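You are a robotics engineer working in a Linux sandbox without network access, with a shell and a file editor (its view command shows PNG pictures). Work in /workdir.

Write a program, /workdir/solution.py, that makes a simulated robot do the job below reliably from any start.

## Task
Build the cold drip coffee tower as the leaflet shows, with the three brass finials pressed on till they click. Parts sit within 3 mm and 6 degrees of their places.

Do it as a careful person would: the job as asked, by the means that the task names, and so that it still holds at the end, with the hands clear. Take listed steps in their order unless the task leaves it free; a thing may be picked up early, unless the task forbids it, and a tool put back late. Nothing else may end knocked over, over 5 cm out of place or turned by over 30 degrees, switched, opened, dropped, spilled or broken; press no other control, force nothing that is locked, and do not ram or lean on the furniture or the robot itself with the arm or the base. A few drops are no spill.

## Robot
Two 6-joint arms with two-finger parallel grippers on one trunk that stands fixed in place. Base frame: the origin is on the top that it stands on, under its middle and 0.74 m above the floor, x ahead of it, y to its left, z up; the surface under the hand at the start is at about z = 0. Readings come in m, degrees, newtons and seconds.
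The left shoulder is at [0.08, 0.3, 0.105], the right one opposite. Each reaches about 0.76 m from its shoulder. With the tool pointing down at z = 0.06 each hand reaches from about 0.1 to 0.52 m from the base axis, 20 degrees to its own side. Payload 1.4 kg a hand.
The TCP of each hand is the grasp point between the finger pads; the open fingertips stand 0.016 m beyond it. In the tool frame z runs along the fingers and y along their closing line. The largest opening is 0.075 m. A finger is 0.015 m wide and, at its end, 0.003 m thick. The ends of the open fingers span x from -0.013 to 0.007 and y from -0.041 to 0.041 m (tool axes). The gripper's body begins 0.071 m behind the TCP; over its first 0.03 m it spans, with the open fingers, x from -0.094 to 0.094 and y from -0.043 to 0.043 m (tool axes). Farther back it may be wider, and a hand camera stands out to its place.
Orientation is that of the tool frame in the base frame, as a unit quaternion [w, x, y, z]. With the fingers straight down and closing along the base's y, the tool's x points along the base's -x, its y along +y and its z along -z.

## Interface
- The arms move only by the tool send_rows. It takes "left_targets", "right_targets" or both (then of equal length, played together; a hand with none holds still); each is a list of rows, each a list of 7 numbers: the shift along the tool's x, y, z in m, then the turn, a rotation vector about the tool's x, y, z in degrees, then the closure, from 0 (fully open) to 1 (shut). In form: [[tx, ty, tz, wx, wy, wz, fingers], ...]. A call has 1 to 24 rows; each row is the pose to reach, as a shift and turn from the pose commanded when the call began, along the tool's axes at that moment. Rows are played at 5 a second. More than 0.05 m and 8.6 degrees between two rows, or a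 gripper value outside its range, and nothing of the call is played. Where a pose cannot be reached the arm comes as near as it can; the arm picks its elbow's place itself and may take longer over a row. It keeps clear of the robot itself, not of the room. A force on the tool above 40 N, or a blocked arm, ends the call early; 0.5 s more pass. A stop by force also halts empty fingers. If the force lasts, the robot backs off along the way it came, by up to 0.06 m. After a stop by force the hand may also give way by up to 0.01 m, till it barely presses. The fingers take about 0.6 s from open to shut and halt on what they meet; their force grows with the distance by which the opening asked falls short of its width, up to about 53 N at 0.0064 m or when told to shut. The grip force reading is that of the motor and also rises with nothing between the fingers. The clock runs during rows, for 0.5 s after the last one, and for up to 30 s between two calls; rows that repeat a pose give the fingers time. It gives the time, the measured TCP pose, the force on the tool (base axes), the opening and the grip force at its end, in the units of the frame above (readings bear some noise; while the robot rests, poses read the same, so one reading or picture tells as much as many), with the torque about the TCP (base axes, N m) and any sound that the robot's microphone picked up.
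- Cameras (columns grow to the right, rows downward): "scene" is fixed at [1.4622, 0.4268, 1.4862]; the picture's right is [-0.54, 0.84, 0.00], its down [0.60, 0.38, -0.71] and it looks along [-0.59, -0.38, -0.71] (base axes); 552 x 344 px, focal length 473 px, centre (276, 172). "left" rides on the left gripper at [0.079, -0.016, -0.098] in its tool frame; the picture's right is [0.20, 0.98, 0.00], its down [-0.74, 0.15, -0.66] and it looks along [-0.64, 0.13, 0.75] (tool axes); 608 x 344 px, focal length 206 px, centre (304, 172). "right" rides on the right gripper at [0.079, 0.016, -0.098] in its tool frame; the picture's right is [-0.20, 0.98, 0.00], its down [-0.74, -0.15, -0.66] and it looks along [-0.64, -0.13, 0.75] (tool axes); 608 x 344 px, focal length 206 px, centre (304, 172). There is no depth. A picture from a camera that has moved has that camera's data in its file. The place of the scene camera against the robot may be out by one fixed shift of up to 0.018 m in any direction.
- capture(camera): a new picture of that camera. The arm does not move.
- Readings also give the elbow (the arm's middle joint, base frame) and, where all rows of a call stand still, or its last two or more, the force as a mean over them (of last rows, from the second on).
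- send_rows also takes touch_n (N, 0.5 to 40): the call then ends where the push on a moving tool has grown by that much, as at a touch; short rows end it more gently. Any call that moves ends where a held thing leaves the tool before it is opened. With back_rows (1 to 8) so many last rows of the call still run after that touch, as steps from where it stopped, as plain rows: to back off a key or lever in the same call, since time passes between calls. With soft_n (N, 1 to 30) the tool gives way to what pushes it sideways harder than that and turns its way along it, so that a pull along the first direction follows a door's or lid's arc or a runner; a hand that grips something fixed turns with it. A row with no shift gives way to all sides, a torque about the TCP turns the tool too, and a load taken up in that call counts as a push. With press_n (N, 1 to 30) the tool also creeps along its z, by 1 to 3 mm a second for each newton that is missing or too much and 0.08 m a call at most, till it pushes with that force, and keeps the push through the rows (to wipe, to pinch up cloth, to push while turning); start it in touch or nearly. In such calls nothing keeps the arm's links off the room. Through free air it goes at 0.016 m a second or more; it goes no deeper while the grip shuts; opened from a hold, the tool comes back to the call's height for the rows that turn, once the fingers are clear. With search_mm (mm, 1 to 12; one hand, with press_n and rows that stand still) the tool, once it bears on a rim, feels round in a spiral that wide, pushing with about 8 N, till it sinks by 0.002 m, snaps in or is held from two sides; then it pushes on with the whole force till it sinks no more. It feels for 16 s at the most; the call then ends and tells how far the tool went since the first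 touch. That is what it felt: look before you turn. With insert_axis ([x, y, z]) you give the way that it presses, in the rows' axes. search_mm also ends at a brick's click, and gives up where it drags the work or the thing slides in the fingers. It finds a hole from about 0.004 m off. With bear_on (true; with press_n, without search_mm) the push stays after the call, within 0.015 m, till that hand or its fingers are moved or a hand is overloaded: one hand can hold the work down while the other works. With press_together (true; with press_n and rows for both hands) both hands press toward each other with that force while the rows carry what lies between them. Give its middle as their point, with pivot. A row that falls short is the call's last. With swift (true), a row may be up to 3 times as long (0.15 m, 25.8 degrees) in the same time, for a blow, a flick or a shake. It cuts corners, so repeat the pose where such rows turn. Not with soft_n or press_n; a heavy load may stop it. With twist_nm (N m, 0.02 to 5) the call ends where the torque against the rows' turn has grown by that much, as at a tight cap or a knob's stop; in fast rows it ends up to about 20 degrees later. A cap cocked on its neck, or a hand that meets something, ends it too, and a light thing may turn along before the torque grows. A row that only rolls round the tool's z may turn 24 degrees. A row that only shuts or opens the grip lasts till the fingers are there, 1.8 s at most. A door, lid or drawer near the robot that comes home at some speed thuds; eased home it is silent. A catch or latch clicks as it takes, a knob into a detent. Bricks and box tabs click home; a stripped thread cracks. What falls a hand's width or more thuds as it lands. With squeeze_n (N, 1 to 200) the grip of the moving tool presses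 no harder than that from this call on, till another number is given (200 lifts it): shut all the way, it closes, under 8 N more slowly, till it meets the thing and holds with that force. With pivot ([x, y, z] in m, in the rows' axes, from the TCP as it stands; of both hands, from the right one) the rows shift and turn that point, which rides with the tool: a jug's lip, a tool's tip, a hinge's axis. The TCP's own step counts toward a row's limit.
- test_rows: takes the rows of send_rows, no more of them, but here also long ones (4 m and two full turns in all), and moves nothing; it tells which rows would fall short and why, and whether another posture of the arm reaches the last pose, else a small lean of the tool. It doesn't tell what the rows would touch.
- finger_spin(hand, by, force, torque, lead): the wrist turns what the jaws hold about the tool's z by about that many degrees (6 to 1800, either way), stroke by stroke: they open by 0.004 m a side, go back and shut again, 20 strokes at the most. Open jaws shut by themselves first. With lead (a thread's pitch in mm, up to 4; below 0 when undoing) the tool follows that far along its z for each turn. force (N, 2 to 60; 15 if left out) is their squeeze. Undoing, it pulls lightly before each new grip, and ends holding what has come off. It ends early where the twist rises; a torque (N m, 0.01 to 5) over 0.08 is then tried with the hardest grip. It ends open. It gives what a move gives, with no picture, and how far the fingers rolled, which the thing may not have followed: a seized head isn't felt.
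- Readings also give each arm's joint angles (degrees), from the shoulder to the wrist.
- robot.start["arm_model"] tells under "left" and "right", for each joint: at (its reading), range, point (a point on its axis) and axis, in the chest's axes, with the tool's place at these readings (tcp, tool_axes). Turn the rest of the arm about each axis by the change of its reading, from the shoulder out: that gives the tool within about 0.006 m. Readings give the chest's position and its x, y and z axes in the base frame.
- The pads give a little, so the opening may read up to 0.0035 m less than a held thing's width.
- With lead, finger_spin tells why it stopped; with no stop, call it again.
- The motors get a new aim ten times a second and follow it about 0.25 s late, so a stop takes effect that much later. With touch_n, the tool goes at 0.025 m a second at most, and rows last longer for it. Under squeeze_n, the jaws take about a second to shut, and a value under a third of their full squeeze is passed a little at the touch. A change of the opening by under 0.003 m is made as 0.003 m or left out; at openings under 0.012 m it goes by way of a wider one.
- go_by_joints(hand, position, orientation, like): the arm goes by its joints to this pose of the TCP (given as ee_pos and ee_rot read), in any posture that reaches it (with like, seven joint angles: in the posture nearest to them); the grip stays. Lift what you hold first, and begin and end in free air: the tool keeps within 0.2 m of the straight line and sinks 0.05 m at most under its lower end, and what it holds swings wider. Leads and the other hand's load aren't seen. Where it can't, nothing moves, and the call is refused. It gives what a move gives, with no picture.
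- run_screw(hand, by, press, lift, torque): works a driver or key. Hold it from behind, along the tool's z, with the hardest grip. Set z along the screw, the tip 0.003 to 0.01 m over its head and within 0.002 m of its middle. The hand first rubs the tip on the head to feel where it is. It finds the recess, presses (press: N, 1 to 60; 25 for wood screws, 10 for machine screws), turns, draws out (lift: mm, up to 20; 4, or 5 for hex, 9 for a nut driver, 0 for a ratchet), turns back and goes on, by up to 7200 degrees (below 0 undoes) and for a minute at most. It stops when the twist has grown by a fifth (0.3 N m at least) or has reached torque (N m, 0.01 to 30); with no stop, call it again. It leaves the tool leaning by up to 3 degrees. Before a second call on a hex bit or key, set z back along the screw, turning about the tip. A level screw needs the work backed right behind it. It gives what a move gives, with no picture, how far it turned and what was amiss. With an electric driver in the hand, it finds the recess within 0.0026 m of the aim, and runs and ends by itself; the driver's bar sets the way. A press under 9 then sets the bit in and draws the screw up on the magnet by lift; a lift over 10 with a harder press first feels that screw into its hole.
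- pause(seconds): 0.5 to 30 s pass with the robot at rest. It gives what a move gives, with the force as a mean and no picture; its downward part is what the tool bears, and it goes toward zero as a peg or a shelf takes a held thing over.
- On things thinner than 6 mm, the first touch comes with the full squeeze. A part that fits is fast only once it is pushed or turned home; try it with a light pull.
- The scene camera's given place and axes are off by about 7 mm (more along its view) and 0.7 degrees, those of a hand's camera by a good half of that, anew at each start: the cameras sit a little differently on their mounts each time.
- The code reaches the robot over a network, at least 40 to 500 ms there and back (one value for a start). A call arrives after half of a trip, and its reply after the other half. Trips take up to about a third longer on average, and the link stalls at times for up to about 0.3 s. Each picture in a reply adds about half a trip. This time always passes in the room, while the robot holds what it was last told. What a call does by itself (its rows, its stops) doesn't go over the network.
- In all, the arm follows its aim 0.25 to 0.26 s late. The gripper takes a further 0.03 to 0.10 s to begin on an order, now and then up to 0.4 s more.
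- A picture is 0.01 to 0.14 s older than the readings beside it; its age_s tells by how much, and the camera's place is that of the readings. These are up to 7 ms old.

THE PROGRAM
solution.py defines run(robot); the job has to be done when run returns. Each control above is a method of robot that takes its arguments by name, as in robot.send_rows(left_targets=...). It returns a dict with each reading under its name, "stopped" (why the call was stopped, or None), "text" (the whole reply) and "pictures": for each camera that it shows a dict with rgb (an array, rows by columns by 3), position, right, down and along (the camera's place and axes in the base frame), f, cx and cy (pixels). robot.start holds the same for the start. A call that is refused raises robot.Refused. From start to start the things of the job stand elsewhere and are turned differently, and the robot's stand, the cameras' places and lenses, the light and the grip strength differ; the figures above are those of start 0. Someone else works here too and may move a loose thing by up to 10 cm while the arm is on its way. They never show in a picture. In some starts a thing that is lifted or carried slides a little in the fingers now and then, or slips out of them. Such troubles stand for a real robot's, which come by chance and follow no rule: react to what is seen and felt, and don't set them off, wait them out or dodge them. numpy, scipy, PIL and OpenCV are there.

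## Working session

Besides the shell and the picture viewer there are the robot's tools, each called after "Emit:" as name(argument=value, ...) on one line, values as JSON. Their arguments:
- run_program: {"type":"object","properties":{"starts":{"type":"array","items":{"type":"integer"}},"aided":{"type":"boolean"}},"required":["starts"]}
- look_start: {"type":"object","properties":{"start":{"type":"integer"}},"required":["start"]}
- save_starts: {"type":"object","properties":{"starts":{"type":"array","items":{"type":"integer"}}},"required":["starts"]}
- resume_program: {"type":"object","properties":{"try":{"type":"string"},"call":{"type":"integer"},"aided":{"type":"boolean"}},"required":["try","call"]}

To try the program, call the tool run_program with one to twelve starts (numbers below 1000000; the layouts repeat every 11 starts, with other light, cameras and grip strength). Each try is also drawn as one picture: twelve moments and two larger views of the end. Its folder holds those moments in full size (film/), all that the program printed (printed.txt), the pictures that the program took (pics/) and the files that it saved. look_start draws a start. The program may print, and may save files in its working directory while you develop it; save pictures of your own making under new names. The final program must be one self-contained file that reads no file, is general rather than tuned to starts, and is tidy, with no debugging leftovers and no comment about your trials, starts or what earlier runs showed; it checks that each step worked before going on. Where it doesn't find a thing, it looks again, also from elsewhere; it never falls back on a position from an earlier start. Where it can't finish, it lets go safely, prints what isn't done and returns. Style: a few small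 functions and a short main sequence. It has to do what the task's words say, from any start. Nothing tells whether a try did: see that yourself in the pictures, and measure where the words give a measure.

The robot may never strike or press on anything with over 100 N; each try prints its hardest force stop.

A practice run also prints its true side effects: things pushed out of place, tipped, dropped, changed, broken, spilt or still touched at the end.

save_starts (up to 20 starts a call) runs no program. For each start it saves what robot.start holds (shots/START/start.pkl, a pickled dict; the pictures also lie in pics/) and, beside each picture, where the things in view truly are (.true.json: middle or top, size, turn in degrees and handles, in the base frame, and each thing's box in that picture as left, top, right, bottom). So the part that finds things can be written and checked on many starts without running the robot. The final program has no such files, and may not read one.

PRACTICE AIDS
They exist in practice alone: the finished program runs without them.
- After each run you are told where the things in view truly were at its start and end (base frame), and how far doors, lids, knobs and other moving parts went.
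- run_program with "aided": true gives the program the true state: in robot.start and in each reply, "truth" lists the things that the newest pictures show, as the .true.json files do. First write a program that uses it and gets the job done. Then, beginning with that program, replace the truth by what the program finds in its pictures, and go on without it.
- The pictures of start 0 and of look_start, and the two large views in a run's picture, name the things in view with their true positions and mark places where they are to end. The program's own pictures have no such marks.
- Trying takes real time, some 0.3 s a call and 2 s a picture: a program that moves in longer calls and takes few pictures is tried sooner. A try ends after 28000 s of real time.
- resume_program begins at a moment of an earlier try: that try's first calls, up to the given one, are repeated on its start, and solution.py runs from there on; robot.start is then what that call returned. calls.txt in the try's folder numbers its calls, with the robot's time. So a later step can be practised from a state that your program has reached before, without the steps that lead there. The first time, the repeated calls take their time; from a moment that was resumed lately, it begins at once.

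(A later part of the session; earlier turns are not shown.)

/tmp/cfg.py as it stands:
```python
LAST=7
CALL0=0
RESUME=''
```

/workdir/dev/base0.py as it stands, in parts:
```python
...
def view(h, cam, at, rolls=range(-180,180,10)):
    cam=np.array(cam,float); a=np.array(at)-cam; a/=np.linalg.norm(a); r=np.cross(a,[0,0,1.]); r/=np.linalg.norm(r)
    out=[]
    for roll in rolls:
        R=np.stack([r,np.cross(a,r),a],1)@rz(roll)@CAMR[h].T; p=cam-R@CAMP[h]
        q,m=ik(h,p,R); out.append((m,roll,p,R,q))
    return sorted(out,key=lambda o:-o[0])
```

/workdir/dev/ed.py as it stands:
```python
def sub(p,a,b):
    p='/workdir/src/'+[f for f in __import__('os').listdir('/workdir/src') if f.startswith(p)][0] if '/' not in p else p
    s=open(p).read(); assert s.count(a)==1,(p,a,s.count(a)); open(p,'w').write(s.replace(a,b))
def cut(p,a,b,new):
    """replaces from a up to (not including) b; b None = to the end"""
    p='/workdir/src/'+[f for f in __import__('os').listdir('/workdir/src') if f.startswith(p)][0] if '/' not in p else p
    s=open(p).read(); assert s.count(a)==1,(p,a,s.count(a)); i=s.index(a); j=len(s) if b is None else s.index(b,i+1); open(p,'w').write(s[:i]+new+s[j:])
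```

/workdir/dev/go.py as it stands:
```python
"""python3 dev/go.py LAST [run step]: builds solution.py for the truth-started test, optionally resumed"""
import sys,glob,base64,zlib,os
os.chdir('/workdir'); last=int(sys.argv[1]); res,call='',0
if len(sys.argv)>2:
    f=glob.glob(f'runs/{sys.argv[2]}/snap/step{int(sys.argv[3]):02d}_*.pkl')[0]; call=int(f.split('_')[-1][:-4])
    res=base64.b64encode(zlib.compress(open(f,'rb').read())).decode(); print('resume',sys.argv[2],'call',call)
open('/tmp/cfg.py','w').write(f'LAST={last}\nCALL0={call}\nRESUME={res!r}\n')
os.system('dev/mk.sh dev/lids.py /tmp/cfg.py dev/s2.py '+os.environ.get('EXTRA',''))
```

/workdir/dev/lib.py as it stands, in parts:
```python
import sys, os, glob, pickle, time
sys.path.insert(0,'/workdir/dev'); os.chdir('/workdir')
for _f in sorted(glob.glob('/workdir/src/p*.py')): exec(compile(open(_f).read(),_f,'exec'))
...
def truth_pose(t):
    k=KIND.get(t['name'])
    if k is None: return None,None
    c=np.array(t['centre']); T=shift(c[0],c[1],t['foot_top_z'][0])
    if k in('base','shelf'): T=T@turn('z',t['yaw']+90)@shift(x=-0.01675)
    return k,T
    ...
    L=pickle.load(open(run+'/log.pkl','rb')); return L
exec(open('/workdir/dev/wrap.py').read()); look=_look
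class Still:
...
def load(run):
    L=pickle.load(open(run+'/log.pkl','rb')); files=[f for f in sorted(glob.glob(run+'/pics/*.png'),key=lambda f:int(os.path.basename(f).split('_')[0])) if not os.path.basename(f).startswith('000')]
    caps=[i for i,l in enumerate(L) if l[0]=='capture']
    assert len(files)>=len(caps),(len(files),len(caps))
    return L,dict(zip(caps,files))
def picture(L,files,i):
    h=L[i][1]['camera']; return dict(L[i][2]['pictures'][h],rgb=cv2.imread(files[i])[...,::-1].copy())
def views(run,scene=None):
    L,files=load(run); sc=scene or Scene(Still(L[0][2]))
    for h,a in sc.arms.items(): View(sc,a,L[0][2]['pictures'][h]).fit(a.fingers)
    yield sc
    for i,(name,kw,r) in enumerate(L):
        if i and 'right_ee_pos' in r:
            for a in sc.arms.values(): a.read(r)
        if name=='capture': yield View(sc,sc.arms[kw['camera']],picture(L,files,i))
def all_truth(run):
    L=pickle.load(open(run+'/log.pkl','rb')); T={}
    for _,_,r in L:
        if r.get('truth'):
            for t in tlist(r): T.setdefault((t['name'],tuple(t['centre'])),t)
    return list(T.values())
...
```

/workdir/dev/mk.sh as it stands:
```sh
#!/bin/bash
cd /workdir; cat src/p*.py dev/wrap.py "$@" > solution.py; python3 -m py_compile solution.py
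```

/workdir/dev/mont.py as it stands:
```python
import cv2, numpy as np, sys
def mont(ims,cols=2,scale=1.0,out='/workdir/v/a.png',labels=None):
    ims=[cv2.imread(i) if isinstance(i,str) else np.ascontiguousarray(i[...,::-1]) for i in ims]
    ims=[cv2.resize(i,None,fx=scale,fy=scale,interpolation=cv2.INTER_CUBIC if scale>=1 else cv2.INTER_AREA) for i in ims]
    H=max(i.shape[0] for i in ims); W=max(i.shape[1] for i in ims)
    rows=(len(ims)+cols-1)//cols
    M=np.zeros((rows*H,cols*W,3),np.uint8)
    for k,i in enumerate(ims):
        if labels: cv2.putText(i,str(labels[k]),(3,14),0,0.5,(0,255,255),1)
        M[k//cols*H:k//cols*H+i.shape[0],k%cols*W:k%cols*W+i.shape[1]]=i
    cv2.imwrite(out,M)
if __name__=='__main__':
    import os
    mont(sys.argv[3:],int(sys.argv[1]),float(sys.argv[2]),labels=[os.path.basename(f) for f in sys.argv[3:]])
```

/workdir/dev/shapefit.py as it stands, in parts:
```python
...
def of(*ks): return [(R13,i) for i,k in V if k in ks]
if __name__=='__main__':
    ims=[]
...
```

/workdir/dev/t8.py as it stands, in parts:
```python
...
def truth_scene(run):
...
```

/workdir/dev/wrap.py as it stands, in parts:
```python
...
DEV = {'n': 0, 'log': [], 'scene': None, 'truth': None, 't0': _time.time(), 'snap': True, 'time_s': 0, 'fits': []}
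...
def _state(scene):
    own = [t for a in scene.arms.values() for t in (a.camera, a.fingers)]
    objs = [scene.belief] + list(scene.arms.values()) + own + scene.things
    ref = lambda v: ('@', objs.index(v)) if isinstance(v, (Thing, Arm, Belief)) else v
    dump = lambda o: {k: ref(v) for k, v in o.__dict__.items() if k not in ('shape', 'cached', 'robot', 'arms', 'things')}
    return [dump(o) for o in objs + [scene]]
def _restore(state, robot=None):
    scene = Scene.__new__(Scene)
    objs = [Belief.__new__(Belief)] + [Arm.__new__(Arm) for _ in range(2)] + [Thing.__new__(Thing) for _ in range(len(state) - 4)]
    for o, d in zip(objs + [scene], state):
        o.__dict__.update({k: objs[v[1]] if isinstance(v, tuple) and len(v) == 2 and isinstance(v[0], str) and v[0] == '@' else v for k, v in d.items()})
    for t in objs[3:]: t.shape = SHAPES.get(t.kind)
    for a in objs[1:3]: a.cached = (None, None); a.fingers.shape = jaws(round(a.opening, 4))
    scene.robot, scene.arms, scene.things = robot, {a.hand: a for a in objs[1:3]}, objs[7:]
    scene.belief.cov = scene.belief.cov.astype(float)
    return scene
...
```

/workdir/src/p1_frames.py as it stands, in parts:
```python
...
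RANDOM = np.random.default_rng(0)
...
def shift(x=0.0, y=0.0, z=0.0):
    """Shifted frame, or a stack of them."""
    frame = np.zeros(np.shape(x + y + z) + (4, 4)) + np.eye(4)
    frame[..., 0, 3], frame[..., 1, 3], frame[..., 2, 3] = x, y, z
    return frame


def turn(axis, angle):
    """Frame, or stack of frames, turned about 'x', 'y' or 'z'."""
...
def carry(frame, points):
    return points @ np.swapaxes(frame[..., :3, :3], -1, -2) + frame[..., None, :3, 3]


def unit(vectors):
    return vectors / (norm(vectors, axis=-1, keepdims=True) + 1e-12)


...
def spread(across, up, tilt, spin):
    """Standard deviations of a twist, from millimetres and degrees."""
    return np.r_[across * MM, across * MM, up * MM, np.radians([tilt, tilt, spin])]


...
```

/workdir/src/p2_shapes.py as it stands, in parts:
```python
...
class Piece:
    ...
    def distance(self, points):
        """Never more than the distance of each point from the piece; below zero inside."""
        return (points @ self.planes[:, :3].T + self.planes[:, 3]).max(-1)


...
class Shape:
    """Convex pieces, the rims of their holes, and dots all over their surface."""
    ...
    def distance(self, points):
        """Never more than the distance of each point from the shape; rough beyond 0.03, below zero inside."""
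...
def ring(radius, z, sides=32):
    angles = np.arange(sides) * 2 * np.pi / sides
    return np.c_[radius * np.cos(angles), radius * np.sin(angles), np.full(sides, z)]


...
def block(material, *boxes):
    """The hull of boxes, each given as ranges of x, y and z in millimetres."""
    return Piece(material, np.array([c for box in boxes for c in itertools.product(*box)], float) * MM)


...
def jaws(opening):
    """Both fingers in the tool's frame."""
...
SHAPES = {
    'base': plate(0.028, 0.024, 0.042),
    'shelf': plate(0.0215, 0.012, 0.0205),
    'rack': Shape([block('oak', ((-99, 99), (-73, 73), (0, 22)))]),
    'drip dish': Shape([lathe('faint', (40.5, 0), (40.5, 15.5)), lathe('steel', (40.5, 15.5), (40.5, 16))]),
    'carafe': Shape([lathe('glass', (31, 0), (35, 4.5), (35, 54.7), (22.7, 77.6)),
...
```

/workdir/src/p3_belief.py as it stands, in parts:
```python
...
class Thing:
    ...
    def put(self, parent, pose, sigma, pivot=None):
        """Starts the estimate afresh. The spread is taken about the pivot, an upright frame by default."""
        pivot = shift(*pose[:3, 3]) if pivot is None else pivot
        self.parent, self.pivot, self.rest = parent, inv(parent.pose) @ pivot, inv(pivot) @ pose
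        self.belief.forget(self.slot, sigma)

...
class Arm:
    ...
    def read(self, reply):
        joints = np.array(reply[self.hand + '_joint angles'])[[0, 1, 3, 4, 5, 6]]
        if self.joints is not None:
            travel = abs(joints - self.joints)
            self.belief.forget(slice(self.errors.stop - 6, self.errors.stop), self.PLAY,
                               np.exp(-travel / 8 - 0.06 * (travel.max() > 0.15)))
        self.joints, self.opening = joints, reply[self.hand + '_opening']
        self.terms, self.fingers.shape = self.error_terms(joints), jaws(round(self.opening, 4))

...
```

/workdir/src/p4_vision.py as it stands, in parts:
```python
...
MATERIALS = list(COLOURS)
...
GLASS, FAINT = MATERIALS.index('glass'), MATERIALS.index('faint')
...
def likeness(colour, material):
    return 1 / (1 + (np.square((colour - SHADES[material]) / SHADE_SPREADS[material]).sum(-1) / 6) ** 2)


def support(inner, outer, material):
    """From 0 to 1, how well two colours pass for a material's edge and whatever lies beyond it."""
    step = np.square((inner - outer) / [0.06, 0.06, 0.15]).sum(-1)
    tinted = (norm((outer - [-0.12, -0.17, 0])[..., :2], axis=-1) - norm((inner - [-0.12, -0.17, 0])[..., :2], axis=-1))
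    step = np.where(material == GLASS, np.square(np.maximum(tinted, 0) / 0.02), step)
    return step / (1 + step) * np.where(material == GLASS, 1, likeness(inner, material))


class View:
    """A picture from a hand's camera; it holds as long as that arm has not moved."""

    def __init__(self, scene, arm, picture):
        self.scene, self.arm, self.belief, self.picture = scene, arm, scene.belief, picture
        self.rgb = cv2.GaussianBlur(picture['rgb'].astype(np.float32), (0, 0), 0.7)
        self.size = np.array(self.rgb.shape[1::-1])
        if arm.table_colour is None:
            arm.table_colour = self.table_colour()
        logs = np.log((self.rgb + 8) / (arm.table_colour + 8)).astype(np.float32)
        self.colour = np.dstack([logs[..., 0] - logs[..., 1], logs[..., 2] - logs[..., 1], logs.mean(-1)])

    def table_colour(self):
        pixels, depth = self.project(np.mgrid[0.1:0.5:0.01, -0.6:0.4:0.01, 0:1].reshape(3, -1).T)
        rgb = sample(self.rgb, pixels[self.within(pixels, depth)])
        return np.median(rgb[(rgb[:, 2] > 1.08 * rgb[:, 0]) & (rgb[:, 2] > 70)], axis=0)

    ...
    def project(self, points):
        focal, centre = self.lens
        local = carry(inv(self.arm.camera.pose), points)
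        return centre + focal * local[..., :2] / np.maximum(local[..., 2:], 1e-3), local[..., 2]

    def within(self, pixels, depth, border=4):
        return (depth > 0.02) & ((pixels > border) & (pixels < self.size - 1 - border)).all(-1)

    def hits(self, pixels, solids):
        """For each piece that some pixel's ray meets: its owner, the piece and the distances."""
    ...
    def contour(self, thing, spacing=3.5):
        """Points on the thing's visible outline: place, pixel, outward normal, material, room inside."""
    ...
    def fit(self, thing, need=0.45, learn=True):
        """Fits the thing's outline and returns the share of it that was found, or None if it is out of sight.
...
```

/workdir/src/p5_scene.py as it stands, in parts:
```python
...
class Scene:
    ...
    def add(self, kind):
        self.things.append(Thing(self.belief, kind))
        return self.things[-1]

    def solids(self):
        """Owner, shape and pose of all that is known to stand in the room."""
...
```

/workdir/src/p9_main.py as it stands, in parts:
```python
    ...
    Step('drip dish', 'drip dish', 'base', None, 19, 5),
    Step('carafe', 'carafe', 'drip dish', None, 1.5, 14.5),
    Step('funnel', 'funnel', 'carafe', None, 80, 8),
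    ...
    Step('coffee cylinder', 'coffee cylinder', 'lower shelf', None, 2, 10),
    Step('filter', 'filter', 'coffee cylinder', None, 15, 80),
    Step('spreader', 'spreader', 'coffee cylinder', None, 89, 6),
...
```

Emit:
run_program(starts=[2], aided=true)

```text
start 2: the program ran to its end; ended at 271 s after 221 calls; force stops 0; side effects: none; picture: runs/014_start2/film.png
truly, at the start (base frame, m): tower base middle [0.298, -0.283, 0.012], turned 87.0 degrees; drip dish middle [0.414, -0.106, 0.008], turned 89.0 degrees; small carafe middle [0.306, -0.13, 0.044], turned 101.0 degrees; white funnel middle [0.128, -0.193, 0.012], turned 62.0 degrees; pale post middle [0.226, -0.615, 0.091], turned 105.0 degrees; dark post middle [0.239, -0.663, 0.091], turned 105.0 degrees; pale post middle [0.177, -0.628, 0.091], turned 105.0 degrees; dark post middle [0.19, -0.676, 0.091], turned 105.0 degrees; pale post middle [0.129, -0.641, 0.091], turned 105.0 degrees; dark post middle [0.142, -0.689, 0.091], turned 105.0 degrees; tower shelf middle [0.386, -0.496, 0.006], turned 87.0 degrees; tower shelf middle [0.208, -0.475, 0.006], turned 90.0 degrees; coffee cylinder middle [0.445, -0.005, 0.048], turned 103.0 degrees; steel filter middle [0.318, -0.013, 0.031], turned 68.0 degrees; water globe middle [0.405, 0.136, 0.049], turned 75.0 degrees; globe lid middle [0.191, 0.121, 0.009], turned 116.0 degrees
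truly, at the end (base frame, m): tower base middle [0.298, -0.283, 0.012], turned 87.0 degrees; drip dish middle [0.315, -0.284, 0.027], turned 54.0 degrees; small carafe middle [0.315, -0.284, 0.066], turned 69.0 degrees; white funnel middle [0.315, -0.283, 0.114], turned 58.0 degrees; pale post middle [0.353, -0.228, 0.093], turned -139.0 degrees; dark post middle [0.239, -0.663, 0.091], turned 105.0 degrees; pale post middle [0.345, -0.345, 0.093], turned 131.0 degrees; dark post middle [0.19, -0.676, 0.091], turned 105.0 degrees; pale post middle [0.247, -0.281, 0.093], turned 116.0 degrees; dark post middle [0.142, -0.689, 0.091], turned 105.0 degrees; tower shelf middle [0.298, -0.283, 0.155], turned 87.0 degrees; tower shelf middle [0.208, -0.475, 0.006], turned 90.0 degrees; coffee cylinder middle [0.445, -0.005, 0.048], turned 103.0 degrees; steel filter middle [0.318, -0.013, 0.031], turned 68.0 degrees; water globe middle [0.405, 0.136, 0.049], turned 75.0 degrees; drip needle middle [0.096, -0.703, 0.065], turned 105.0 degrees
pick 0.9516129032258065 [ 1.3  0.4 31.6  1.3 -5.7  5.9]
[140 172s 122r] closed 0.0164 [-0.2  0.3  0.8  0.7 -1.  -2.1]
[142 174s 125r] lifted 0.0164 [np.float64(0.8243243243243243)] [  0.7  -0.5  -1.  -12.6   1.    2.6]
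[146 184s 133r] hover [0.52 0.81 0.66 0.65] [-1.4 -3.5 28.5] 0.7 lag [ 0.5  0.2 -0.2 -0.3  0.4  0.3]
[150 186s 135r] near [0.47 0.77 0.67 0.73] [ 0.  -1.3 17.9] 0.4 lag [ 0.3 -0.5  0.5 -0.9  0.3  0.4]
[155 189s 138r] near [0.48 0.77 0.65 0.67] [-0.8  1.2 20.3] 0.1 lag [ 0.2  0.  -0.1 -0.4  0.2  0.1]
[158 190s 140r] near [0.49 0.77 0.67 0.76] [ 0.3 -0.2 17.1] 0.0 lag [-0.1  0.1 -0.  -0.5  0.   0.1]
[161 192s 143r] down [0.42 0.76 0.65 0.66] [ 0.6  0.1 -0.5] 0.1 lag [ 0.   0.1 -0.1 -0.3 -0.   0.1]
[165 197s 146r] after [ nan 0.99 0.64 0.62] [-0.2  0.3 -1.9] 0.3 lag [ 0.2  0.2 -0.3  0.2  0.3  0.1]
[166 202s 148r] choose pale post 3 [40.      1.1955  1.1035] [ 0.2295 -0.6132  0.008 ]
[169 207s 150r] pick 0.9772727272727273 [-1.8  2.  71.8  7.6 13.4  1.4]
[171 209s 151r] pick 0.8928571428571429 [-0.7  2.4 33.1  4.3  4.2 -3.9]
[173 212s 153r] closed 0.0164 [ 0.5 -2.3 -1.  -3.6  3.5 -3.8]
[175 214s 156r] lifted 0.0164 [np.float64(0.6710526315789473)] [ 0.6 -0.6 -0.7 -8.9  7.8  3.1]
[180 225s 164r] hover [ nan 0.64 0.51 0.84] [-0.1  0.4 28.5] 0.5 lag [ 0.   0.1  0.1 -0.1 -0.4  0. ]
[185 228s 167r] near [ nan 0.57 0.53 0.81] [-0.1 -1.1 18.9] 0.6 lag [-0.1 -0.2  0.  -0.4 -0.3 -0.1]
[189 230s 169r] near [ nan 0.62 0.56 0.83] [ 0.2 -0.3 17.8] 0.1 lag [ 0.2 -0.   0.  -0.3  0.  -0. ]
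[192 233s 172r] down [0.   0.43 0.54 0.92] [ 1.3  0.2 -1.5] 0.2 lag [ 0.  -0.1  0.1 -0.4  0.1  0.1]
[196 237s 176r] after [ nan 0.93 0.55 0.81] [ 1.2  0.  -2. ] 0.6 lag [ 0.   0.1  0.1 -0.1  0.2  0.1]
[197 242s 177r] choose lower shelf [25.      1.1968  1.1243] [ 0.4014 -0.4953  0.    ]
[200 248s 180r] pick 0.6896551724137931 [ 1.   1.8 31.8 -4.7 -9.6  8. ]
[202 249s 181r] pick 0.600896860986547 [-0.3 -0.6 10.6  2.7  0.5 -1.9]
[205 252s 183r] closed 0.0353 [-0.4 -1.4  0.6 -4.8 -0.4 -0.9]
[207 254s 185r] lifted 0.0353 [np.float64(0.8066037735849056)] [ 1.8 -1.9 -1.3  7.1 -5.5 -4.8]
[211 264s 192r] hover [0.75 0.81  nan 0.95] [ 0.6  1.8 39.7] 2.2 lag [ 0.1 -0.  -0.4 -0.3 -0.1  0.4]
[214 265s 193r] near [0.92 0.79  nan 0.85] [-0.2  0.1 31.4] 0.5 lag [-0.2  0.1 -0.2 -0.7 -0.4 -0.2]
[217 268s 197r] down [1.   0.8   nan 0.75] [-1.1 -0.5 -1.5] 0.3 lag [-0.1 -0.2 -0.1 -0.4 -0.3 -0. ]
[221 271s 199r] after [ nan 0.73  nan 0.84] [ 0.1 -0.9 -1.6] 0.1 lag [-0.4  0.3 -0.3  0.1 -0.3 -0.1]
```

```bash
cd /workdir && python3 - <<'E'
import sys; sys.path.insert(0,'/workdir/dev')
from ed import *
sub('p9',"None, 1.5, 14.5)","None, 3, 13)")
sub('p9',"'coffee cylinder', None, 15, 80)","'coffee cylinder', None, 24, 71)")
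E
head -45 runs/014_start2/printed.txt | cut -c1-150; python3 dev/go.py 14 014_start2 7
```

```text
[6 16s 7r] choose drip dish [10.      1.1098  1.1972] [ 0.4128 -0.1078  0.    ]
[9 22s 10r] pick 0.9315068493150684 [ 2.8 -4.5 31.7 -8.3 -8.2  0.2]
[11 23s 11r] pick 0.8518518518518519 [-0.7 -0.4  9.8  0.  -1.3 -4. ]
[14 26s 12r] closed 0.0032 [ 0.7  0.6  0.  -2.5  0.5 -0.1]
[16 28s 14r] lifted 0.0032 [np.float64(0.8571428571428571)] [ 1.  -0.7  1.7 -8.4 -4.7 -7.6]
[20 35s 20r] hover [0.68 0.83 0.45  nan] [-0.1  0.5 23.6] 0.9 lag [ 0.2  0.2 -0.1 -0.1 -0.2  0.1]
[25 38s 23r] near [0.64 0.79 0.45  nan] [ 1.7  0.2 10.8] 0.4 lag [ 0.1 -0.4 -0.4  0.1 -0.3  0.1]
[30 41s 25r] near [0.63 0.78 0.42  nan] [ 2.2 -0.9  8.2] 0.6 lag [-0.1 -0.1 -0.2 -0.  -0.2  0.1]
[35 44s 28r] near [0.63 0.79 0.39  nan] [0.2 0.7 9.2] 0.2 lag [ 0.2 -0.1 -0.4  0.2 -0.1  0.1]
[38 46s 30r] down [0.62 0.79 0.42  nan] [0.2 0.5 2.2] 0.3 lag [ 0.2  0.1  0.7 -1.2 -0.1 -0.1]
[42 49s 33r] after [0.7  0.89 0.42  nan] [0.7 0.6 0.5] 1.4 lag [-0.1 -0.1 -0.3  0.1  0.4 -0.3]
[43 53s 34r] choose carafe [20.      1.193   1.1907] [ 0.3065 -0.1317  0.    ]
[46 57s 36r] pick 0.7741935483870968 [ 2.3  3.1 32.5  7.5 -6.1 -1. ]
[48 58s 37r] pick 0.7070707070707071 [-0.2  0.4  9.4  0.5  0.3  5.5]
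[51 62s 38r] closed 0.0449 [ 0.7  0.   0.2 -3.2 -3.5  3. ]
[53 64s 40r] lifted 0.0449 [np.float64(0.7419354838709677)] [  0.9   0.6  -0.3   8.5 -26.   -8.4]
[57 72s 46r] hover [0.71 0.77 0.72 0.53] [-3.  -1.3 30. ] 1.5 lag [-0.  -0.2  0.1 -0.3  0.2  0. ]
[60 73s 48r] near [0.78 0.71 0.62 0.6 ] [ 0.5  0.7 17.8] 0.2 lag [ 0.4 -0.2 -0.2 -0.3  0.2  0.1]
[63 76s 51r] down [0.71 0.75 0.7  0.61] [-0.   0.1 -0.1] 0.1 lag [ 0.  -0.   0.1 -0.4 -0.  -0.1]
[67 78s 54r] after [0.81 0.82 0.68 0.66] [-0.2  0.1 -1.1] 0.7 lag [ 0.2  0.2 -0.3  0.3  0.1 -0. ]
[68 83s 55r] choose funnel [10.      1.0457  1.1908] [ 0.1289 -0.1936  0.    ]
[71 87s 57r] pick 0.7049180327868853 [-1.7  3.6 30.9 12.1  4.6 -1.1]
[73 89s 59r] pick 0.47692307692307695 [ 0.3  0.5 12.3  3.8 -1.2 -1. ]
[75 92s 60r] closed 0.0527 [ 0.3  0.6  0.  -2.7  0.8  6.5]
[77 94s 61r] lifted 0.0527 [np.float64(0.4927536231884058)] [-1.7 -0.3  0.2  9.5  0.9  0.8]
[81 102s 67r] hover [0.81 0.74 0.56 0.58] [-1.5  2.5 21.1] 1.4 lag [-0.2  0.3 -0.3  0.1 -0.2 -0.2]
[85 104s 70r] near [0.77 0.71 0.52 0.62] [ 0.8  0.8 11.6] 0.2 lag [ 0.1  0.1 -0.3  0.2 -0.1 -0.2]
[88 106s 72r] near [0.88 0.76 0.56 0.6 ] [-0.5  0.6 12. ] 0.1 lag [-0.  -0.2 -0.2  0.2 -0.2  0.1]
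[91 108s 74r] down [0.73 0.72 0.41 0.76] [-0.5  0.1  1. ] 0.2 lag [-0.   0.   0.3 -0.3  0.   0.2]
[95 110s 76r] after [0.77 0.83 0.54 0.72] [-0.5 -0.1  0.7] 0.1 lag [ 0.1  0.3 -0.4  0.3  0.   0.1]
[96 116s 78r] choose pale post 1 [40.      1.0498  1.1078] [ 0.133 -0.637  0.008]
[99 121s 81r] pick 0.8648648648648649 [ -1.1  -2.7  75.7   8.8  -3.7 -11.5]
[101 123s 82r] pick 0.8333333333333334 [ 0.8 -2.8 29.9 -5.2  6.2 -9.1]
[104 127s 84r] closed 0.0164 [ 1.   0.9  0.5  2.6 -4.8 -1. ]
[106 129s 87r] lifted 0.0164 [np.float64(0.7536231884057971)] [-0.  -0.1  0.7 -3.2  9.2  0.1]
[111 142s 99r] hover [0.81 0.7  0.6  0.86] [-1.1 -1.7 32.2] 0.5 lag [ 0.2  0.2  0.1 -0.1  0.2  0.3]
[116 145s 102r] near [0.83 0.71 0.58 0.87] [-1.6 -0.6 21.5] 0.7 lag [ 0.   0.2 -0.2 -0.3  0.2 -0. ]
[120 147s 105r] near [0.78 0.69 0.6  0.98] [-1.  -0.1 17.9] 0.2 lag [ 0.2  0.1 -0.  -0.1  0.1  0.3]
[125 150s 109r] near [0.78 0.7  0.6  0.87] [ 0.8 -0.3 16.3] 0.4 lag [ 0.1  0.1 -0.4 -0.2  0.1  0.2]
[128 152s 112r] down [0.7  0.76 0.55 0.85] [-0.4  0.6 -0.5] 0.1 lag [ 0.3 -0.   0.2 -0.2  0.3  0.6]
[132 157s 115r] after [0.79 0.95 0.54 0.92] [-0.3  0.9 -1.3] 0.1 lag [ 0.5  0.4 -0.2  0.2  0.5  0.5]
[133 162s 117r] choose pale post 2 [40.      1.0633  1.1099] [ 0.1803 -0.6262  0.008 ]
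[136 167s 119r] pick 0.926829268292683 [  0.7  -1.8  71.5  -1.8  11.9 -12.2]
[138 169s 121r] pick 0.9516129032258065 [ 1.3  0.4 31.6  1.3 -5.7  5.9]
[140 172s 122r] closed 0.0164 [-0.2  0.3  0.8  0.7 -1.  -2.1]
resume 014_start2 call 221
```

Emit:
resume_program(try="014_start2", call=221, aided=true)

```text
start 2: the program ran to its end; ended at 282 s after 4 calls; force stops 0; side effects: none; picture: runs/015_start2/film.png
truly, at the start (base frame, m): tower base middle [0.298, -0.283, 0.012], turned 87.0 degrees; drip dish middle [0.414, -0.106, 0.008], turned 89.0 degrees; small carafe middle [0.306, -0.13, 0.044], turned 101.0 degrees; white funnel middle [0.128, -0.193, 0.012], turned 62.0 degrees; pale post middle [0.226, -0.615, 0.091], turned 105.0 degrees; dark post middle [0.239, -0.663, 0.091], turned 105.0 degrees; pale post middle [0.177, -0.628, 0.091], turned 105.0 degrees; dark post middle [0.19, -0.676, 0.091], turned 105.0 degrees; pale post middle [0.129, -0.641, 0.091], turned 105.0 degrees; dark post middle [0.142, -0.689, 0.091], turned 105.0 degrees; tower shelf middle [0.386, -0.496, 0.006], turned 87.0 degrees; tower shelf middle [0.208, -0.475, 0.006], turned 90.0 degrees; coffee cylinder middle [0.445, -0.005, 0.048], turned 103.0 degrees; steel filter middle [0.318, -0.013, 0.031], turned 68.0 degrees; water globe middle [0.405, 0.136, 0.049], turned 75.0 degrees; globe lid middle [0.191, 0.121, 0.009], turned 116.0 degrees
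truly, at the end (base frame, m): tower base middle [0.298, -0.283, 0.012], turned 87.0 degrees; drip dish middle [0.315, -0.284, 0.027], turned 54.0 degrees; small carafe middle [0.315, -0.284, 0.066], turned 69.0 degrees; white funnel middle [0.315, -0.283, 0.114], turned 58.0 degrees; pale post middle [0.353, -0.228, 0.093], turned -139.0 degrees; dark post middle [0.239, -0.663, 0.091], turned 105.0 degrees; pale post middle [0.345, -0.345, 0.093], turned 131.0 degrees; dark post middle [0.19, -0.676, 0.091], turned 105.0 degrees; pale post middle [0.247, -0.281, 0.093], turned 116.0 degrees; dark post middle [0.142, -0.689, 0.091], turned 105.0 degrees; tower shelf middle [0.298, -0.283, 0.155], turned 87.0 degrees; tower shelf middle [0.208, -0.475, 0.006], turned 90.0 degrees; coffee cylinder middle [0.391, 0.044, 0.048], turned 102.0 degrees; steel filter middle [0.318, -0.013, 0.031], turned 68.0 degrees; red spreader middle [0.201, 0.007, 0.01], turned 98.0 degrees; water globe middle [0.405, 0.136, 0.049], turned 75.0 degrees
[222 276s 138r] choose coffee cylinder [45.      1.1815  1.1861] [ 0.4448 -0.0042  0.    ]
[225 282s 141r] pick 0.11428571428571428 [ 1.1 -0.2 45.9  4.9  1.5  1. ]
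Traceback (most recent call last):
  File "solution.py", line 1161, in run
    build(scene,step)
    ~~~~~^^^^^^^^^^^^
  File "solution.py", line 1069, in build
    part = pick(scene, step, [thing for thing in scene.things if thing.kind == step.kind and not thing.built], seat)
  File "solution.py", line 978, in pick
    raise Trouble('lost sight of the ' + step.kind)
<run_path>.Trouble: lost sight of the coffee cylinder
```

```bash
cd /workdir && cat > /tmp/x.py <<'E'
import sys; sys.path.insert(0,'/workdir/dev')
from t8 import *
ims=[];cams=[]
for s,want in((9,(2,3)),(4,(2,3))):
    sc,g=truth_scene(f'runs/009_start{s}')
    for i,v in enumerate(g):
        for t in sc.things:
            if t.kind in('base','shelf','spreader','funnel','lid','dark post'): v.fit(t,need=0.6)
        if i in want: ims.append(v.picture['rgb']); cams.append((v.arm.camera.pose,v.lens))
pickle.dump(cams,open('/tmp/lc.pkl','wb')); mont(ims,2,1.25)
E
python3 /tmp/x.py
```

```text
(no output)
```

View /workdir/v/a.png

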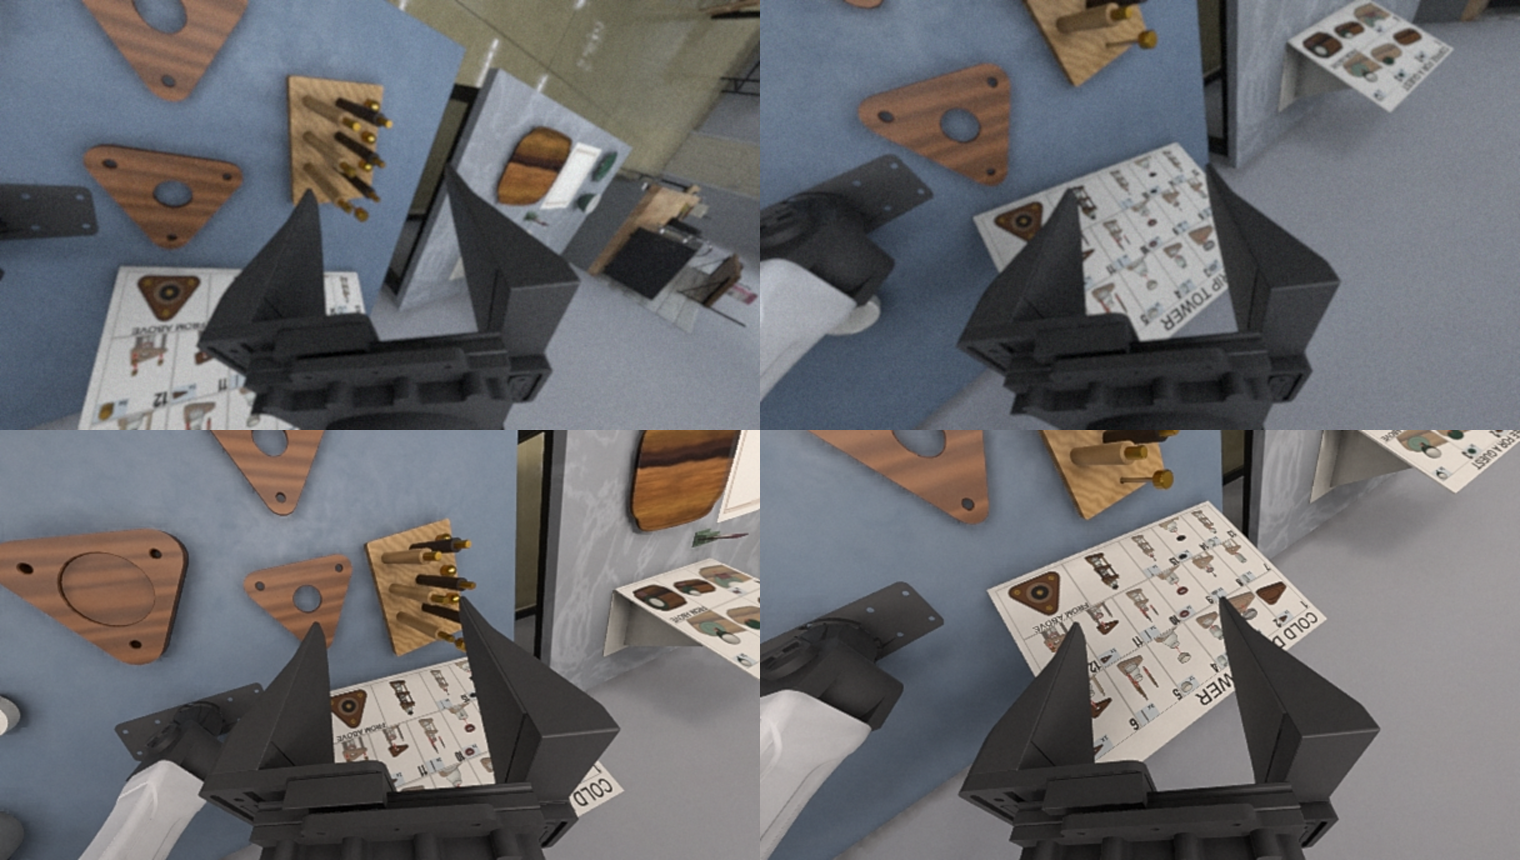

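```bash
cd /workdir && cat > /tmp/x.py <<'E'
import sys; sys.path.insert(0,'/workdir/dev')
from lib import *
C=pickle.load(open('/tmp/lc.pkl','rb'))
def ray(i,u,v):
    T,(f,c)=C[i]; return T[:3,3],T[:3,:3]@unit(np.r_[(np.array([u,v])-c)/f,1])
def gnd(i,u,v): o,d=ray(i,u,v); return o-d*o[2]/d[2]
a,b=gnd(3,181.6,128),gnd(3,359.2,57.6); print(a,b,norm(a-b))
(o1,d1),(o2,d2)=ray(2,499.2,288),ray(3,453.6,150.4); t=np.linalg.lstsq(np.c_[d1,-d2],o2-o1,rcond=None)[0]; print(o1+d1*t[0]-b,o2+d2*t[1]-b,unit(b-a))
p=o2+d2*((b-o2)@(b-a))/(d2@(b-a)); print(p-b)
E
python3 /tmp/x.py
```

```text
[ 0.0403 -0.467   0.    ] [ 0.0004 -0.8966  0.    ] 0.43150932235180145
[-0.1193  0.0511  0.2765] [-0.1195  0.051   0.2774] [-0.0925 -0.9957  0.    ]
[-0.1511  0.014   0.2644]
```

```bash
cd /workdir && python3 - <<'E'
import sys; sys.path.insert(0,'/workdir/dev')
from ed import *
sub('p2',"    'drip dish': Shape(","""    'leaflet': Shape([block('white', ((-1, 0), (-216, 216), (0,)), ((-141, -140), (-216, 216), (268,))),
                      block('faint', ((-195, -5), (-212, 212), (0,)), ((-144,), (-212, 212), (262,)))], spacing=0.03),
    'drip dish': Shape(""")
sub('p4',"""    tinted = (norm((outer - [-0.12, -0.17, 0])[..., :2], axis=-1) - norm((inner - [-0.12, -0.17, 0])[..., :2], axis=-1))
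    step = np.where(material == GLASS, np.square(np.maximum(tinted, 0) / 0.02), step)
""","""    step = np.where(material == GLASS, np.square(np.maximum(tint(inner) - tint(outer), 0) / 0.02), step)
""")
sub('p4',"def support(",'''def tint(colour):
    """Grows with each layer of glass in front of a colour; about 0 for the bare table."""
    return 0.21 - np.hypot(colour[..., 0] + 0.12, colour[..., 1] + 0.17)


def support(''')
sub('p4','''    """A picture from a hand's camera; it holds as long as that arm has not moved."""
''','''    """A picture from a hand's camera. It holds while the arms stand, or are recalled, as they were then."""
''')
sub('p4',"        self.size = np.array(","        self.readings = {each: each.reply for each in scene.arms.values()}\n        self.size = np.array(")
sub('p4',"    def table_colour(self):",'''    def recall(self):
        for arm, reply in self.readings.items():
            arm.read(reply)
        return self

    def table_colour(self):''')
sub('p3',"self.joints, self.opening = joints, reply[self.hand + '_opening']","self.reply, self.joints, self.opening = reply, joints, reply[self.hand + '_opening']")
sub('/workdir/dev/wrap.py',"'cached', 'robot',","'cached', 'robot', 'reply',")
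sub('/workdir/dev/wrap.py',"a.fingers.shape = jaws(round(a.opening, 4))","a.fingers.shape = jaws(round(a.opening, 4)); a.reply = {a.hand + '_joint angles': np.insert(a.joints, 2, 0), a.hand + '_opening': a.opening}")
E
cat > src/p7_finding.py <<'E'
# ---------------------------------------------------------------- finding

# What stands in the rack, and where.
STOCK = [(kind, shift(x, y, z)) for kind, y, z in (('dark post', 0, 0.022), ('pale post', 0.05, 0.008), ('finial', -0.05, 0.022))
         for x in (-0.026, 0.024, 0.074)] + [('needle', shift(-0.074, 0, 0.004))]
SYMMETRY = {'base': 120, 'shelf': 120, 'rack': 360, 'leaflet': 360}  # all others are round


@functools.lru_cache(maxsize=None)
def sketch(kind):
    """Points on a thing and on the table round it, their materials, and which of them are on the thing."""
    points, materials = [], []
    for name, offset, count in [(kind, np.eye(4), 50)] + [(name, offset, 4) for name, offset in STOCK if kind == 'rack']:
        shape = SHAPES[name]
        nearest = [shape.pieces[number].material
                   for number in np.argmin([piece.distance(shape.dots) for piece in shape.pieces], axis=0)]
        chosen = RANDOM.choice(np.flatnonzero(np.array(nearest) != 'faint'), count)
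        points += [*carry(offset, shape.dots[chosen] * 0.9 + shape.middle * 0.1)]
        materials += [MATERIALS.index(nearest[number]) for number in chosen]
    foot, around = SHAPES[kind].corners * [1, 1, 0], ring(1, 0, 24)
    sides = ConvexHull(foot[:, :2]).equations
    middle = SHAPES[kind].middle * [1, 1, 0] if kind == 'leaflet' else np.zeros(3)
    reach = (0.012 - sides[:, :2] @ middle[:2] - sides[:, 2]) / np.maximum(around[:, :2] @ sides[:, :2].T, 1e-6)
    materials += [np.bincount(materials).argmax()] * len(around)
    return np.r_[points, middle + around * reach.min(1)[:, None]], np.array(materials), np.arange(len(materials)) < len(points)


def heat(view, kinds, poses):
    """For each kind and each of its poses: the likeness summed on the thing and round it, and the points counted."""
    grid = np.mgrid[4:view.size[0]:8, 4:view.size[1]:8].T
    covered = np.any([np.isfinite(depth) for _, _, depth in view.hits(grid.reshape(-1, 2), view.scene.solids())], axis=0)
    covered = cv2.dilate(covered.reshape(grid.shape[:2]).astype(np.uint8), np.ones((2, 2))) > 0
    maps = np.array([np.clip(tint(view.colour) / 0.07, 0, 1) if material == GLASS else likeness(view.colour, material)
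                     for material in range(len(MATERIALS))])
    for kind in kinds:
        points, materials, inside = sketch(kind)
        sums, near = np.zeros((len(poses[kind]), 2, 2)), view.within(*view.project(poses[kind][:, :3, 3]), border=-40)
        pixels, depth = view.project(carry(poses[kind][near], points))
        column, row = np.moveaxis(np.clip(pixels, 0, view.size - 1).astype(int), -1, 0)
        weight = (view.within(pixels, depth) & ~covered[row // 8, column // 8]) / (1 + (depth / 0.45) ** 4)
        shares = np.c_[inside / inside.sum(), ~inside / (~inside).sum()]
        sums[near] = np.stack([(maps[materials, row, column] * weight) @ shares, weight @ shares], axis=1)
        yield sums


def guesses(views, kinds, low, high):
    """For each kind, the few upright poses within a rectangle that look most like it."""
    poses = {}
    for kind in kinds:
        step = 0.003 + 0.07 * SHAPES[kind].radius
        x, y, angle = np.mgrid[low[0]:high[0]:step, low[1]:high[1]:step, 0:SYMMETRY.get(kind, 1):15].reshape(3, -1)
        poses[kind] = shift(x, y) @ turn('z', angle)
    for kind, sums in zip(kinds, map(sum, zip(*[list(heat(view.recall(), kinds, poses)) for view in views]))):
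        score = (sums[:, 0] / (sums[:, 1] + [0.25, 0.05])) @ [1, -1]
        for _ in range(4):
            best = poses[kind][score.argmax()]
            if score.max() > 0.12:
                yield kind, best, score.max()
            score[norm(poses[kind][:, :2, 3] - best[:2, 3], axis=1) < 0.6 * SHAPES[kind].radius] = 0


def weigh(scene, views, thing, pose):
    """Puts a thing near a pose and fits it to all views; returns the share of its outline that they bear out."""
    rough = thing.kind in SYMMETRY
    thing.put(scene.belief, pose, spread(10 if rough else 5, 0, 0, 6 * rough))
    lengths = np.array([len(view.recall().contour(thing)[0]) for view in views])
    best = np.argsort(-lengths)[:4]
    shares = [views[number].recall().fit(thing, need=0.4) or 0 for number in best]
    return shares @ lengths[best] / (lengths[best].sum() + 10)


def find(scene, views, things, low, high):
    """Seeks things that stand on the table within a rectangle; those that are not found are left without a parent."""
    belief, trials = scene.belief, []
    for thing in things:
        thing.parent = None
    for kind, pose, warmth in list(guesses(views, list({thing.kind: 0 for thing in things}), low, high)):
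        thing, before = next(thing for thing in things if thing.kind == kind), (belief.mean.copy(), belief.cov.copy())
        trials.append((weigh(scene, views, thing, pose), kind, thing.pose, warmth))
        thing.parent, (belief.mean, belief.cov) = None, before
    DEV['trials'] = DEV.get('trials', []) + trials
    for share, kind, pose, _ in sorted(trials, key=lambda trial: -trial[0]):
        thing = next((thing for thing in things if thing.kind == kind and not thing.parent), None)
        taken = any(other.shape.distance(carry(inv(other.pose) @ pose, np.array([[0, 0, 0.01]])))[0] < 0.01
                    for other in scene.things if other.parent)
        if thing and share > 0.42 and not taken:
            weigh(scene, views, thing, pose)
    views[-1].recall()
E
cat > dev/f1.py <<'E'
from lib import *
def test(s,pre='runs/009_start'):
    t0=time.time(); run=f'{pre}{s}'; g=views(run); sc=next(g); V=list(g); DEV['trials']=[]; out=[]
    for kinds in(['base','shelf','shelf'],['rack','leaflet'],['drip dish','funnel','filter','spreader','lid'],['carafe','coffee cylinder','globe']):
        ts=[sc.add(k) for k in kinds]; find(sc,V,ts,(-0.2,-0.85),(0.58,0.3))
        for v in V:
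            v.recall()
            for t in ts:
                if t.parent: v.fit(t,need=0.6)
        if kinds[0]=='rack' and ts[0].parent:
            for k,o in STOCK: sc.add(k).put(ts[0],ts[0].pose@o,spread(1.5,0,2*(k=='needle'),0))
    T=[truth_pose(t) for t in all_truth(f'runs/009_start{s}')]
    for t in sc.things:
        c=[P for k,P in T if k==t.kind]
        if not t.parent: out.append(f'{t.kind}: MISSING')
        elif c:
            e=min(norm(P[:2,3]-t.pose[:2,3]) for P in c)*1000
            if e>4 and t.kind not in('needle',): out.append(f'{t.kind} {e:.0f}')
    tr={}
    for sh,k,P,w in DEV['trials']:
        t=[t for t in sc.things if t.kind==k and t.parent and norm(t.pose[:2,3]-P[:2,3])<0.012]; tr.setdefault(k,[]).append(f"{'*' if t else ''}{sh*100:.0f}/{w*100:.0f}")
    pickle.dump(_state(sc),open(f'/tmp/found{s}.pkl','wb'))
    return f'{s} {time.time()-t0:.0f}s {out}\n   '+' | '.join(k[:7]+' '+' '.join(v) for k,v in tr.items())
if __name__=='__main__':
    import multiprocessing as mp
    with mp.Pool(2) as p:
        for r in p.imap(test,[int(a) for a in sys.argv[1:]]): print(r,flush=True)
E
export OMP_NUM_THREADS=1 OPENBLAS_NUM_THREADS=1; python3 dev/f1.py 0 1 4 9
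```

```text
multiprocessing.pool.RemoteTraceback: 
"""
Traceback (most recent call last):
  File "/workdir/dev/f1.py", line 22, in test
    pickle.dump(_state(sc),open(f'/tmp/found{s}.pkl','wb'))
                ^^^^^^
NameError: name '_state' is not defined
"""

The above exception was the direct cause of the following exception:

Traceback (most recent call last):
  File "/workdir/dev/f1.py", line 27, in <module>
    for r in p.imap(test,[int(a) for a in sys.argv[1:]]): print(r,flush=True)
             ~~~~~~^^^^^^^^^^^^^^^^^^^^^^^^^^^^^^^^^^^^^
NameError: name '_state' is not defined
```

```bash
cd /workdir && echo "
state_of,restored=_state,_restore" >> dev/lib.py && sed -i 's/_state(sc)/state_of(sc)/' dev/f1.py && export OMP_NUM_THREADS=1 OPENBLAS_NUM_THREADS=1; python3 dev/f1.py 0 1 4 9
```

```text
0 49s ['base 6', 'shelf 8', 'shelf 6', 'dark post 5', 'dark post 5', 'dark post 6', 'pale post 5', 'pale post 5', 'pale post 6', 'drip dish 8', 'filter 5', 'spreader 4', 'carafe 6', 'coffee cylinder 6', 'globe 8']
   base 39/59 *81/56 57/47 38/28 | shelf *92/79 *94/58 61/49 82/34 | rack *73/46 24/25 35/22 38/18 | leaflet *46/44 11/41 1/37 17/36 | drip di *82/29 19/23 31/18 24/18 | funnel *81/62 53/38 *79/31 30/30 | filter *82/39 33/34 32/34 17/33 | spreade *86/47 | lid *90/36 90/17 27/17 *90/16 | carafe 46/48 *83/44 20/39 31/36 | coffee  *74/46 49/43 49/39 43/27 | globe *75/56 54/41 33/38 19/19
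1 49s ['base 10', 'shelf 13', 'shelf 11', 'leaflet: MISSING', 'dark post 15', 'dark post 15', 'dark post 16', 'pale post 15', 'pale post 15', 'pale post 16', 'drip dish 11', 'funnel 8', 'filter 11', 'spreader 8', 'carafe 9', 'coffee cylinder 10', 'globe 12']
   base 48/54 48/47 *77/45 22/33 | shelf *84/46 93/40 58/39 37/24 | rack *72/45 40/24 19/20 27/17 | leaflet 18/46 10/46 17/40 17/35 | drip di *84/25 16/19 14/18 29/18 | funnel *83/58 55/48 20/33 28/31 | filter *88/37 28/30 6/30 11/29 | spreade *87/41 | lid *81/36 *71/21 *80/16 35/16 | carafe *74/51 48/51 32/41 20/27 | coffee  *68/49 42/45 41/39 43/23 | globe *78/55 45/45 41/36 58/23
4 66s ['base 10', 'shelf 8', 'shelf 6', 'dark post 4', 'pale post 5', 'pale post 4', 'drip dish 15', 'funnel 12', 'filter 15', 'spreader 14', 'lid 16', 'carafe 14', 'coffee cylinder 16', 'globe 20']
   base *83/69 47/64 45/52 32/27 | shelf *92/82 *94/64 57/48 23/30 | rack *75/51 26/29 29/23 24/18 | leaflet 22/47 *78/37 71/35 17/34 | drip di *86/28 16/27 27/22 16/19 | funnel *71/63 56/43 *73/30 26/30 | filter 0/44 *89/42 39/33 39/33 | spreade *84/53 | lid *88/42 *88/18 28/16 *87/16 | carafe 52/46 *83/45 23/36 36/33 | coffee  50/46 *71/41 52/40 40/19 | globe *77/54 48/44 45/29 43/23
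9 55s ['shelf 7', 'shelf 6', 'drip dish 8', 'funnel 5', 'filter 6', 'spreader 4', 'carafe 6', 'coffee cylinder 6', 'globe 7']
   base *70/61 41/53 26/40 38/29 | shelf *90/60 55/51 *94/45 30/35 | rack *79/53 31/22 23/22 18/20 | leaflet 20/48 *56/41 16/34 1/28 | drip di 18/20 14/19 13/18 *90/18 | funnel *66/66 54/53 29/33 26/30 | filter *83/39 34/32 0/31 0/27 | spreade *84/39 21/15 | lid *77/39 37/18 27/17 *72/15 | carafe *75/56 41/44 55/42 37/19 | coffee  *68/51 46/41 48/40 15/18 | globe 45/49 *79/48 31/37 19/21
```

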